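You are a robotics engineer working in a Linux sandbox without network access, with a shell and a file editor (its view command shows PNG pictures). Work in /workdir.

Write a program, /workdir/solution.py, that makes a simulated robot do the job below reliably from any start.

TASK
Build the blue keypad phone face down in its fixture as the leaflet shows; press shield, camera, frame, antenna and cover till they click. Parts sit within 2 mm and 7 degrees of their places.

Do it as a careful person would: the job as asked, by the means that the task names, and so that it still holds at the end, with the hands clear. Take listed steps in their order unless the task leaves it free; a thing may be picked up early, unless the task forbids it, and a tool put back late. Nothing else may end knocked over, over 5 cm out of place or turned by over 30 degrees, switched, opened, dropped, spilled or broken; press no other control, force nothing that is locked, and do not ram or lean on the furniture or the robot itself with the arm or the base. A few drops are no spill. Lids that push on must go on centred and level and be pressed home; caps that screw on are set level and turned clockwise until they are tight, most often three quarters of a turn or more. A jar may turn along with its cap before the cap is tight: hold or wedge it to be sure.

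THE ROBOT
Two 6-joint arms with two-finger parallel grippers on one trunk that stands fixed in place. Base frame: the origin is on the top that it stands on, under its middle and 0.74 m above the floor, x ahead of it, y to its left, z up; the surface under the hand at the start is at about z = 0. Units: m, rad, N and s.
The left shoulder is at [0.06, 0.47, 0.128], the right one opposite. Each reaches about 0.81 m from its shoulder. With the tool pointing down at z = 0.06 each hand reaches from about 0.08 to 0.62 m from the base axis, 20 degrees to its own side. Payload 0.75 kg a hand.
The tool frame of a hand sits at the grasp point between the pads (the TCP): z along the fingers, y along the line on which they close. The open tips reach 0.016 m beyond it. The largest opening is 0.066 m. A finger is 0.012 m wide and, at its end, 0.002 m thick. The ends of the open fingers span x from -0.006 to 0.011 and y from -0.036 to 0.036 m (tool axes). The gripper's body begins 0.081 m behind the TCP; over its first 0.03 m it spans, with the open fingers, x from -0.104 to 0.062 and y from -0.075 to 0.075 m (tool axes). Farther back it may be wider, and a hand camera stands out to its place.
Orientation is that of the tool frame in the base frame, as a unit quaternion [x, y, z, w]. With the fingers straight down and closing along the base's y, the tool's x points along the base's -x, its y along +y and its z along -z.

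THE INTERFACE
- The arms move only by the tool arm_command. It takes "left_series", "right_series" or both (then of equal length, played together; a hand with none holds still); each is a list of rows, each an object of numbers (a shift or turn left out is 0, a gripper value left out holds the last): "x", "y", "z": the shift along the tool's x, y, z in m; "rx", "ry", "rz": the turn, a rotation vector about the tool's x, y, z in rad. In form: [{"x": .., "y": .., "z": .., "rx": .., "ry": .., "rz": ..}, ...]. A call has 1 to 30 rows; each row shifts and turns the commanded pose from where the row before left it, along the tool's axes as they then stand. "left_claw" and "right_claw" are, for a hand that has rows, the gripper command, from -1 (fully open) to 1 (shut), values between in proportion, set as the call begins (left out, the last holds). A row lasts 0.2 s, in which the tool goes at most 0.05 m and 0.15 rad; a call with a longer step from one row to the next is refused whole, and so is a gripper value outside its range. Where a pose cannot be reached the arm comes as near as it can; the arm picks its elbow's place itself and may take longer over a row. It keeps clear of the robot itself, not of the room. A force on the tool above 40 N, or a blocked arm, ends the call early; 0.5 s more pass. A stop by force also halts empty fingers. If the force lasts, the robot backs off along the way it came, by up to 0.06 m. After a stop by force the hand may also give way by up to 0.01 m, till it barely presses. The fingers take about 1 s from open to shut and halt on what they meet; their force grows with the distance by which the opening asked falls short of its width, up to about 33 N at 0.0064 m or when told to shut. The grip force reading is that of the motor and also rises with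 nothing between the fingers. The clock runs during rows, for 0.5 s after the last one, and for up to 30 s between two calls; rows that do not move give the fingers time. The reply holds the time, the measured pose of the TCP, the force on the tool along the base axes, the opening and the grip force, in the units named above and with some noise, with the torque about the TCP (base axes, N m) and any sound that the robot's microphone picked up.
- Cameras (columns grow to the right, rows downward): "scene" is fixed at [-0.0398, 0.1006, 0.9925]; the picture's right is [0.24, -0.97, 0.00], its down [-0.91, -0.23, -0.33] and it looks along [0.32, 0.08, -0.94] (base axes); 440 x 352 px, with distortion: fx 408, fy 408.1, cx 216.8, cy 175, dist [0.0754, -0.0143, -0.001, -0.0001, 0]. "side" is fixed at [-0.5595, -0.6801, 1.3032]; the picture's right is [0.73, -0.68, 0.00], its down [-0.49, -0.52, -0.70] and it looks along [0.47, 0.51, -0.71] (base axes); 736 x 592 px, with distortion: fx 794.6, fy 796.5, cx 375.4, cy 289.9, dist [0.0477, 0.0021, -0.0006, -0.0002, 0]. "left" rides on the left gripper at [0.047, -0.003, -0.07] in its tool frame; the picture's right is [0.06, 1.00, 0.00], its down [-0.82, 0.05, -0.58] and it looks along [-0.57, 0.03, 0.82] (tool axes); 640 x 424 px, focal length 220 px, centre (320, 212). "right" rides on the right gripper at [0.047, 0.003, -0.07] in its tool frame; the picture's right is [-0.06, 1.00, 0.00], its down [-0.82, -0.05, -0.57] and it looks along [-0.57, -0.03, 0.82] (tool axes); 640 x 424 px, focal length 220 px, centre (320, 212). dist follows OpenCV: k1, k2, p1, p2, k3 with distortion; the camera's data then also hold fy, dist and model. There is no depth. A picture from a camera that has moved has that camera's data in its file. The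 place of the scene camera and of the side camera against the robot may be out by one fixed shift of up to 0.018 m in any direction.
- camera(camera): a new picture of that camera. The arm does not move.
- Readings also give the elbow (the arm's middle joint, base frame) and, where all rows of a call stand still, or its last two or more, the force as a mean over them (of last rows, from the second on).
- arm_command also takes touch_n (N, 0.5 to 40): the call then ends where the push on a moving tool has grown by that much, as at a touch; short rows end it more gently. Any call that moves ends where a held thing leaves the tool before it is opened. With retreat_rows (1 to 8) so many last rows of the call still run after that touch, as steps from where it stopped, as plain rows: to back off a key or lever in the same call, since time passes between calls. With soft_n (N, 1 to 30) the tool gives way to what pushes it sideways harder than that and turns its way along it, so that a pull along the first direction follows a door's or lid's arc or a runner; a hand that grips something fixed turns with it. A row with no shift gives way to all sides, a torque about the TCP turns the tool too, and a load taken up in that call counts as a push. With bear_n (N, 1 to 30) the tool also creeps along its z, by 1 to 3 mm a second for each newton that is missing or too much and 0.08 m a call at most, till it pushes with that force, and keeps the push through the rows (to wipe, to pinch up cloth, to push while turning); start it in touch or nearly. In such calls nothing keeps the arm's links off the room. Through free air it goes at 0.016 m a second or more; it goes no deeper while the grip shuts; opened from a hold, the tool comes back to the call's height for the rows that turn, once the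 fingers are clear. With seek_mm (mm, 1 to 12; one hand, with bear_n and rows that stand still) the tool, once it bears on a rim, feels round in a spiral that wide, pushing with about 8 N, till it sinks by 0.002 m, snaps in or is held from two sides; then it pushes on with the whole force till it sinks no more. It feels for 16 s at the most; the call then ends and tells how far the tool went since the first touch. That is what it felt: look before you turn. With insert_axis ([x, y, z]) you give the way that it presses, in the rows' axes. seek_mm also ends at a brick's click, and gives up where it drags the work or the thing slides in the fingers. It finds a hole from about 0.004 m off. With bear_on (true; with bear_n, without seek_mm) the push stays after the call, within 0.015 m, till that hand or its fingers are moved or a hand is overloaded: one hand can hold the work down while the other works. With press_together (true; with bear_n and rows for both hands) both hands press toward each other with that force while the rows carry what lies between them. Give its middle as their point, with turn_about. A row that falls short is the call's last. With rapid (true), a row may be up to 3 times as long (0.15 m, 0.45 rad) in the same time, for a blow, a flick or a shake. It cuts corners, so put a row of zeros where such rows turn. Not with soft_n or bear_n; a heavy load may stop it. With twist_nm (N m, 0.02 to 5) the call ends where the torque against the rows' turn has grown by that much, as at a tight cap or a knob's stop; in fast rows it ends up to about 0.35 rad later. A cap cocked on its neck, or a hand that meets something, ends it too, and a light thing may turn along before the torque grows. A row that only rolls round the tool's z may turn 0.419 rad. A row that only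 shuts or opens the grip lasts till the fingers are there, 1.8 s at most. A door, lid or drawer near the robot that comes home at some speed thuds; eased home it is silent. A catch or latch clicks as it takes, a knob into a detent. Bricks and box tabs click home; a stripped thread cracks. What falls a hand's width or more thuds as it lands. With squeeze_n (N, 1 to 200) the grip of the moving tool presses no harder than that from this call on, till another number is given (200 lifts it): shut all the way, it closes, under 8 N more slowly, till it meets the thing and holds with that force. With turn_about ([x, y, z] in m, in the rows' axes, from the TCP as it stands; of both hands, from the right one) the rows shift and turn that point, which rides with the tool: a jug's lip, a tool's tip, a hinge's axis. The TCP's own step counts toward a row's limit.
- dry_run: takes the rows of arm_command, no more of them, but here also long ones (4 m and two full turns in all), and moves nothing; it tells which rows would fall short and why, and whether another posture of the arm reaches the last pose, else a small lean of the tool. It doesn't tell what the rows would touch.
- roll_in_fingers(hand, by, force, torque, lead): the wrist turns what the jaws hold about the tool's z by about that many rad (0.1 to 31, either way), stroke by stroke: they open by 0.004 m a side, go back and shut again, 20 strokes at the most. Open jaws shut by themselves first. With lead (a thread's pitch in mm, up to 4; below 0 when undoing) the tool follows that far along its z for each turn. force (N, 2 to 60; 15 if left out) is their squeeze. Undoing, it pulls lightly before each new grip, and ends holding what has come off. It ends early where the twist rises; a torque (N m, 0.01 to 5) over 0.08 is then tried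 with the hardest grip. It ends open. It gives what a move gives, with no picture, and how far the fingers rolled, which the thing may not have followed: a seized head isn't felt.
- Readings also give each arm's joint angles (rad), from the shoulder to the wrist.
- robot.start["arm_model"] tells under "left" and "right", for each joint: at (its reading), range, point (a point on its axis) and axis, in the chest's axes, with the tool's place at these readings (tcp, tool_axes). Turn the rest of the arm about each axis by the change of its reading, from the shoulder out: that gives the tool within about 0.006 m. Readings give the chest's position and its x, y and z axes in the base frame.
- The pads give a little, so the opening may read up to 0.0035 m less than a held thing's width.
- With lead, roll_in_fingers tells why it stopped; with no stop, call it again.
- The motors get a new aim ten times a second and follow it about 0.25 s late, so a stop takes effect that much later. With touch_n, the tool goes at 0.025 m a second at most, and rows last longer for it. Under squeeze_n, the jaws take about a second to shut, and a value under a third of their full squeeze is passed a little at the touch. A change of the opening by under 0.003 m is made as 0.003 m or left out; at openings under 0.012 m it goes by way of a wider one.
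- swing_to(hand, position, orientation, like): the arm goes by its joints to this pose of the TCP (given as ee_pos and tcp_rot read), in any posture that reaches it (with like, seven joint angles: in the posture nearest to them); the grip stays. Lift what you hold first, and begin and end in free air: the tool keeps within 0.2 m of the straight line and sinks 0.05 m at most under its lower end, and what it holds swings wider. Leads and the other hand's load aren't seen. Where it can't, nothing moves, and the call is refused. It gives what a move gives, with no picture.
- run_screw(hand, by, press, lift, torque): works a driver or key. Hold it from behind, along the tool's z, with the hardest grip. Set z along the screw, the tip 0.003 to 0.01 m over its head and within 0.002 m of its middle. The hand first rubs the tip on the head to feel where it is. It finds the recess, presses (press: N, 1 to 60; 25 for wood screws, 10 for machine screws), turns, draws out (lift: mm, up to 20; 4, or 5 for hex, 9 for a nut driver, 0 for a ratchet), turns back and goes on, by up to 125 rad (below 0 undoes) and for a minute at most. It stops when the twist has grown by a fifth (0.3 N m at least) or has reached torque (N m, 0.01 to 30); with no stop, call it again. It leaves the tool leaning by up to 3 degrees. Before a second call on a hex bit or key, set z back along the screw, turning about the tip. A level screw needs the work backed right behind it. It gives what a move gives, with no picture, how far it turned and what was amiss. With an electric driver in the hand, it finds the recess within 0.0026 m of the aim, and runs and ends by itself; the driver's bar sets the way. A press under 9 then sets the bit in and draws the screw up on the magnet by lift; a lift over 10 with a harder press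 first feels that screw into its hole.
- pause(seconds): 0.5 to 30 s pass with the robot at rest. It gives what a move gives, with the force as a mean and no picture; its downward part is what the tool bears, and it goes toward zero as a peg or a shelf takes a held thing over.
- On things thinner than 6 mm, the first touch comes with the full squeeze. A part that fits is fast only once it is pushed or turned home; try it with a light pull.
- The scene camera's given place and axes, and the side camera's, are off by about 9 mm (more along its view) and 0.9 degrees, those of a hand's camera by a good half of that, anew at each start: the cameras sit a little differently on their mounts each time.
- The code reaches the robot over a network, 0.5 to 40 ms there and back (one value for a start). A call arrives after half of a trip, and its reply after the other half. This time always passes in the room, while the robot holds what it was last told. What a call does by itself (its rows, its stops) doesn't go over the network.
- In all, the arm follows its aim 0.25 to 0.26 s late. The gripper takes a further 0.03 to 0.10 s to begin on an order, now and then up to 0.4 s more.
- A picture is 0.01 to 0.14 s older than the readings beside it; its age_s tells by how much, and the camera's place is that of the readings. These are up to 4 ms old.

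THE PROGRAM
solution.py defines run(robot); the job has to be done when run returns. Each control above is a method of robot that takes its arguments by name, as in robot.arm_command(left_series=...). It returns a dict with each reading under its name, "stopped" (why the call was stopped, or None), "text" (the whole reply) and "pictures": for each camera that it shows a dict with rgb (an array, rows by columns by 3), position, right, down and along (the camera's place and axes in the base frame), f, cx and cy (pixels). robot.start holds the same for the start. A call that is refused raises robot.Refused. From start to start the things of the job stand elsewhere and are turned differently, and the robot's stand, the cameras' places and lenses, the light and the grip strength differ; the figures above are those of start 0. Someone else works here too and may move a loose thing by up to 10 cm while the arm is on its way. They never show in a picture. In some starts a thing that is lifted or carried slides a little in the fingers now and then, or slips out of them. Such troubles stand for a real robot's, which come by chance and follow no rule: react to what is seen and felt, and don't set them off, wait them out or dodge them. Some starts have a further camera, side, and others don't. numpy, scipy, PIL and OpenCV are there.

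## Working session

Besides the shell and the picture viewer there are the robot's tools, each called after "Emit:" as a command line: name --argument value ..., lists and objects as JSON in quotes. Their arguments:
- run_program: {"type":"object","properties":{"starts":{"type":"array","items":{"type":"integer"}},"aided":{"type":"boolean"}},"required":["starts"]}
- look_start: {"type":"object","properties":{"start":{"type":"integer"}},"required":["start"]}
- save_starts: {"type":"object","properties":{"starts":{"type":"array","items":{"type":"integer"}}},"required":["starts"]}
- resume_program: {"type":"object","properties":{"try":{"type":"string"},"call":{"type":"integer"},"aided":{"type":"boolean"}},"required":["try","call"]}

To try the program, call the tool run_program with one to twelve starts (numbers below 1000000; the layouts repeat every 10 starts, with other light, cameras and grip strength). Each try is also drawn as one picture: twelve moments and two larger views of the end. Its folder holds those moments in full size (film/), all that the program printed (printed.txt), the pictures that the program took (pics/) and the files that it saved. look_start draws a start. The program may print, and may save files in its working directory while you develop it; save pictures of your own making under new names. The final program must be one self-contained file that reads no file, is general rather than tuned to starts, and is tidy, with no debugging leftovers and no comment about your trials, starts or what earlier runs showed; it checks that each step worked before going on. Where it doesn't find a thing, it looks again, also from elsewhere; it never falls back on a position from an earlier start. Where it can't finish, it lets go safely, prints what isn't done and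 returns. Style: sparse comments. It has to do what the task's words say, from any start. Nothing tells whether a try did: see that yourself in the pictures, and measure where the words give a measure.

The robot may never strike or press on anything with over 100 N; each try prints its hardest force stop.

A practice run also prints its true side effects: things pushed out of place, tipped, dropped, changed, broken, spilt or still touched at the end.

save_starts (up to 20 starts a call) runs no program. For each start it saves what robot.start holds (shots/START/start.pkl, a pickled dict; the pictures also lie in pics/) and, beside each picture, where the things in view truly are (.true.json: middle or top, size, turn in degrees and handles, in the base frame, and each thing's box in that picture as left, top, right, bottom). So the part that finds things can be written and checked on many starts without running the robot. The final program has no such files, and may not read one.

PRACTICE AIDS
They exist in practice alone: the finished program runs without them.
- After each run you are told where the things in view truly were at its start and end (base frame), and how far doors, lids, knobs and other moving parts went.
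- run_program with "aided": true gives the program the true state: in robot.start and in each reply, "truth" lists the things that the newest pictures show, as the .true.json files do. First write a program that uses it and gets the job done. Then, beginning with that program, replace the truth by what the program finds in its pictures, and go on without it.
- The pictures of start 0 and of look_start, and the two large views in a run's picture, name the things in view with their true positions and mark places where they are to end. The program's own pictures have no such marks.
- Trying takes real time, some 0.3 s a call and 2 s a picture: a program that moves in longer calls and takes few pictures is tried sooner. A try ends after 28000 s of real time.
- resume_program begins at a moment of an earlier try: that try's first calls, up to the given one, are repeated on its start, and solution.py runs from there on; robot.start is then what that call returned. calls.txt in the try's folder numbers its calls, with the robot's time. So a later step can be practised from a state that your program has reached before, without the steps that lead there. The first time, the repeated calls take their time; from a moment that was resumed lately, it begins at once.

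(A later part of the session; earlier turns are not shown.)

View /tmp/hidden3.png

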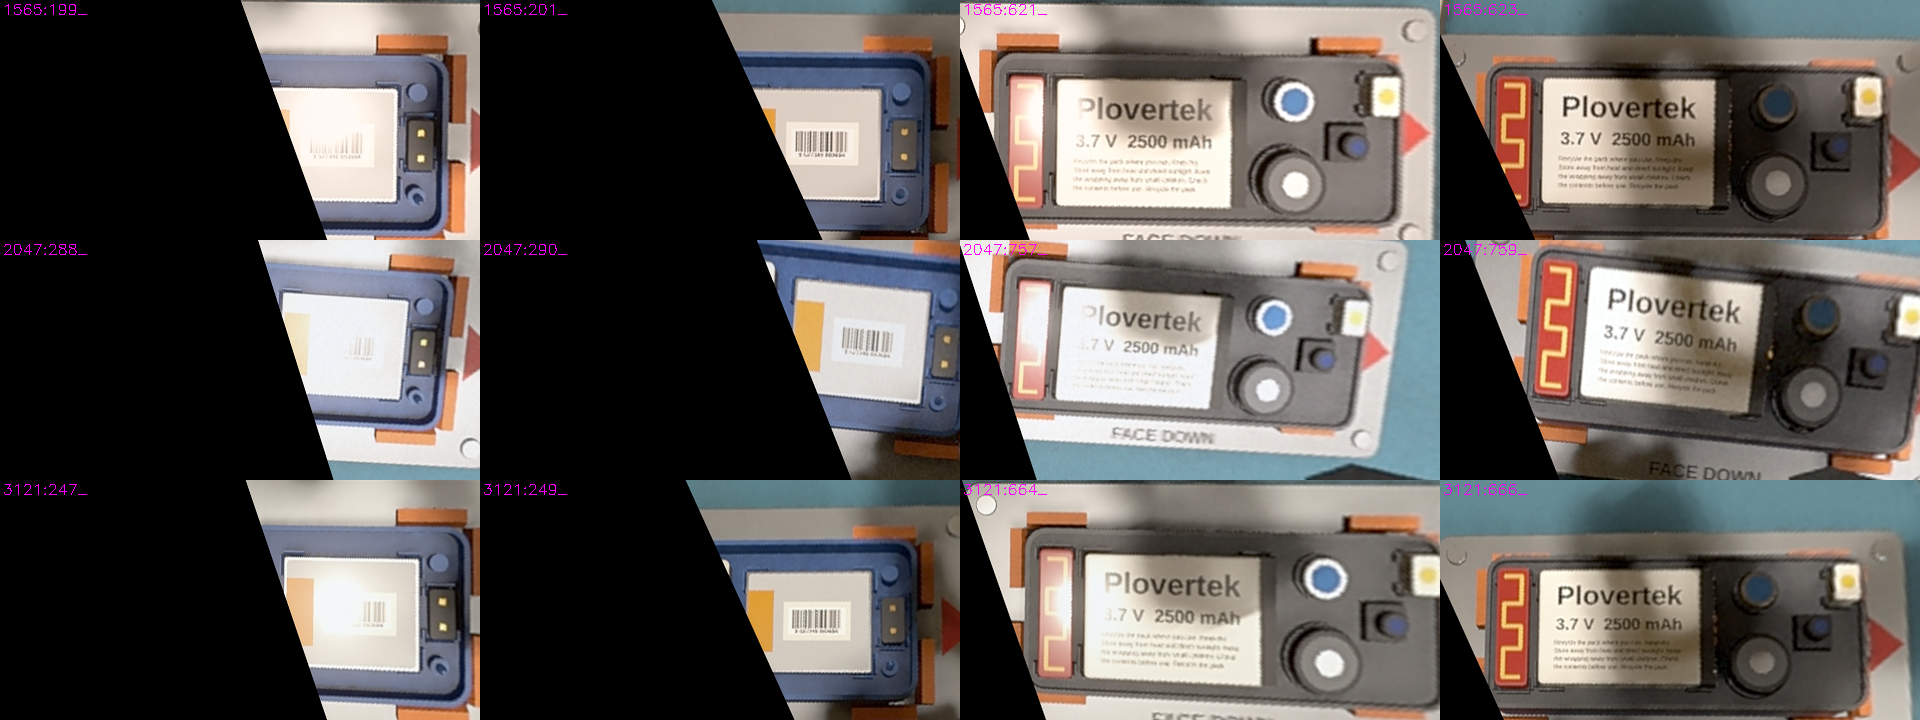

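View /workdir/runs/042_start3898/film.png

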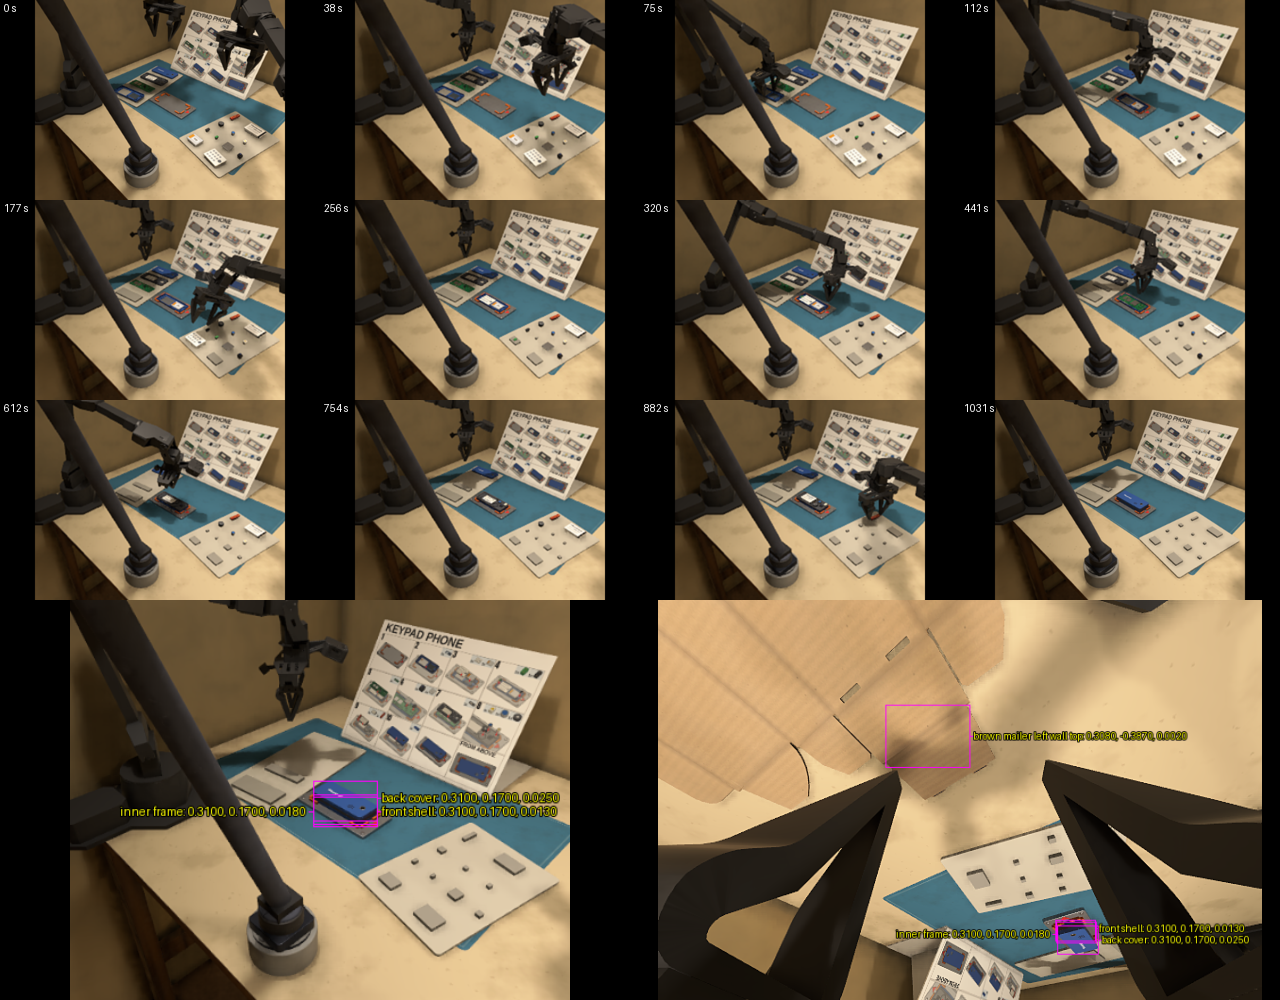

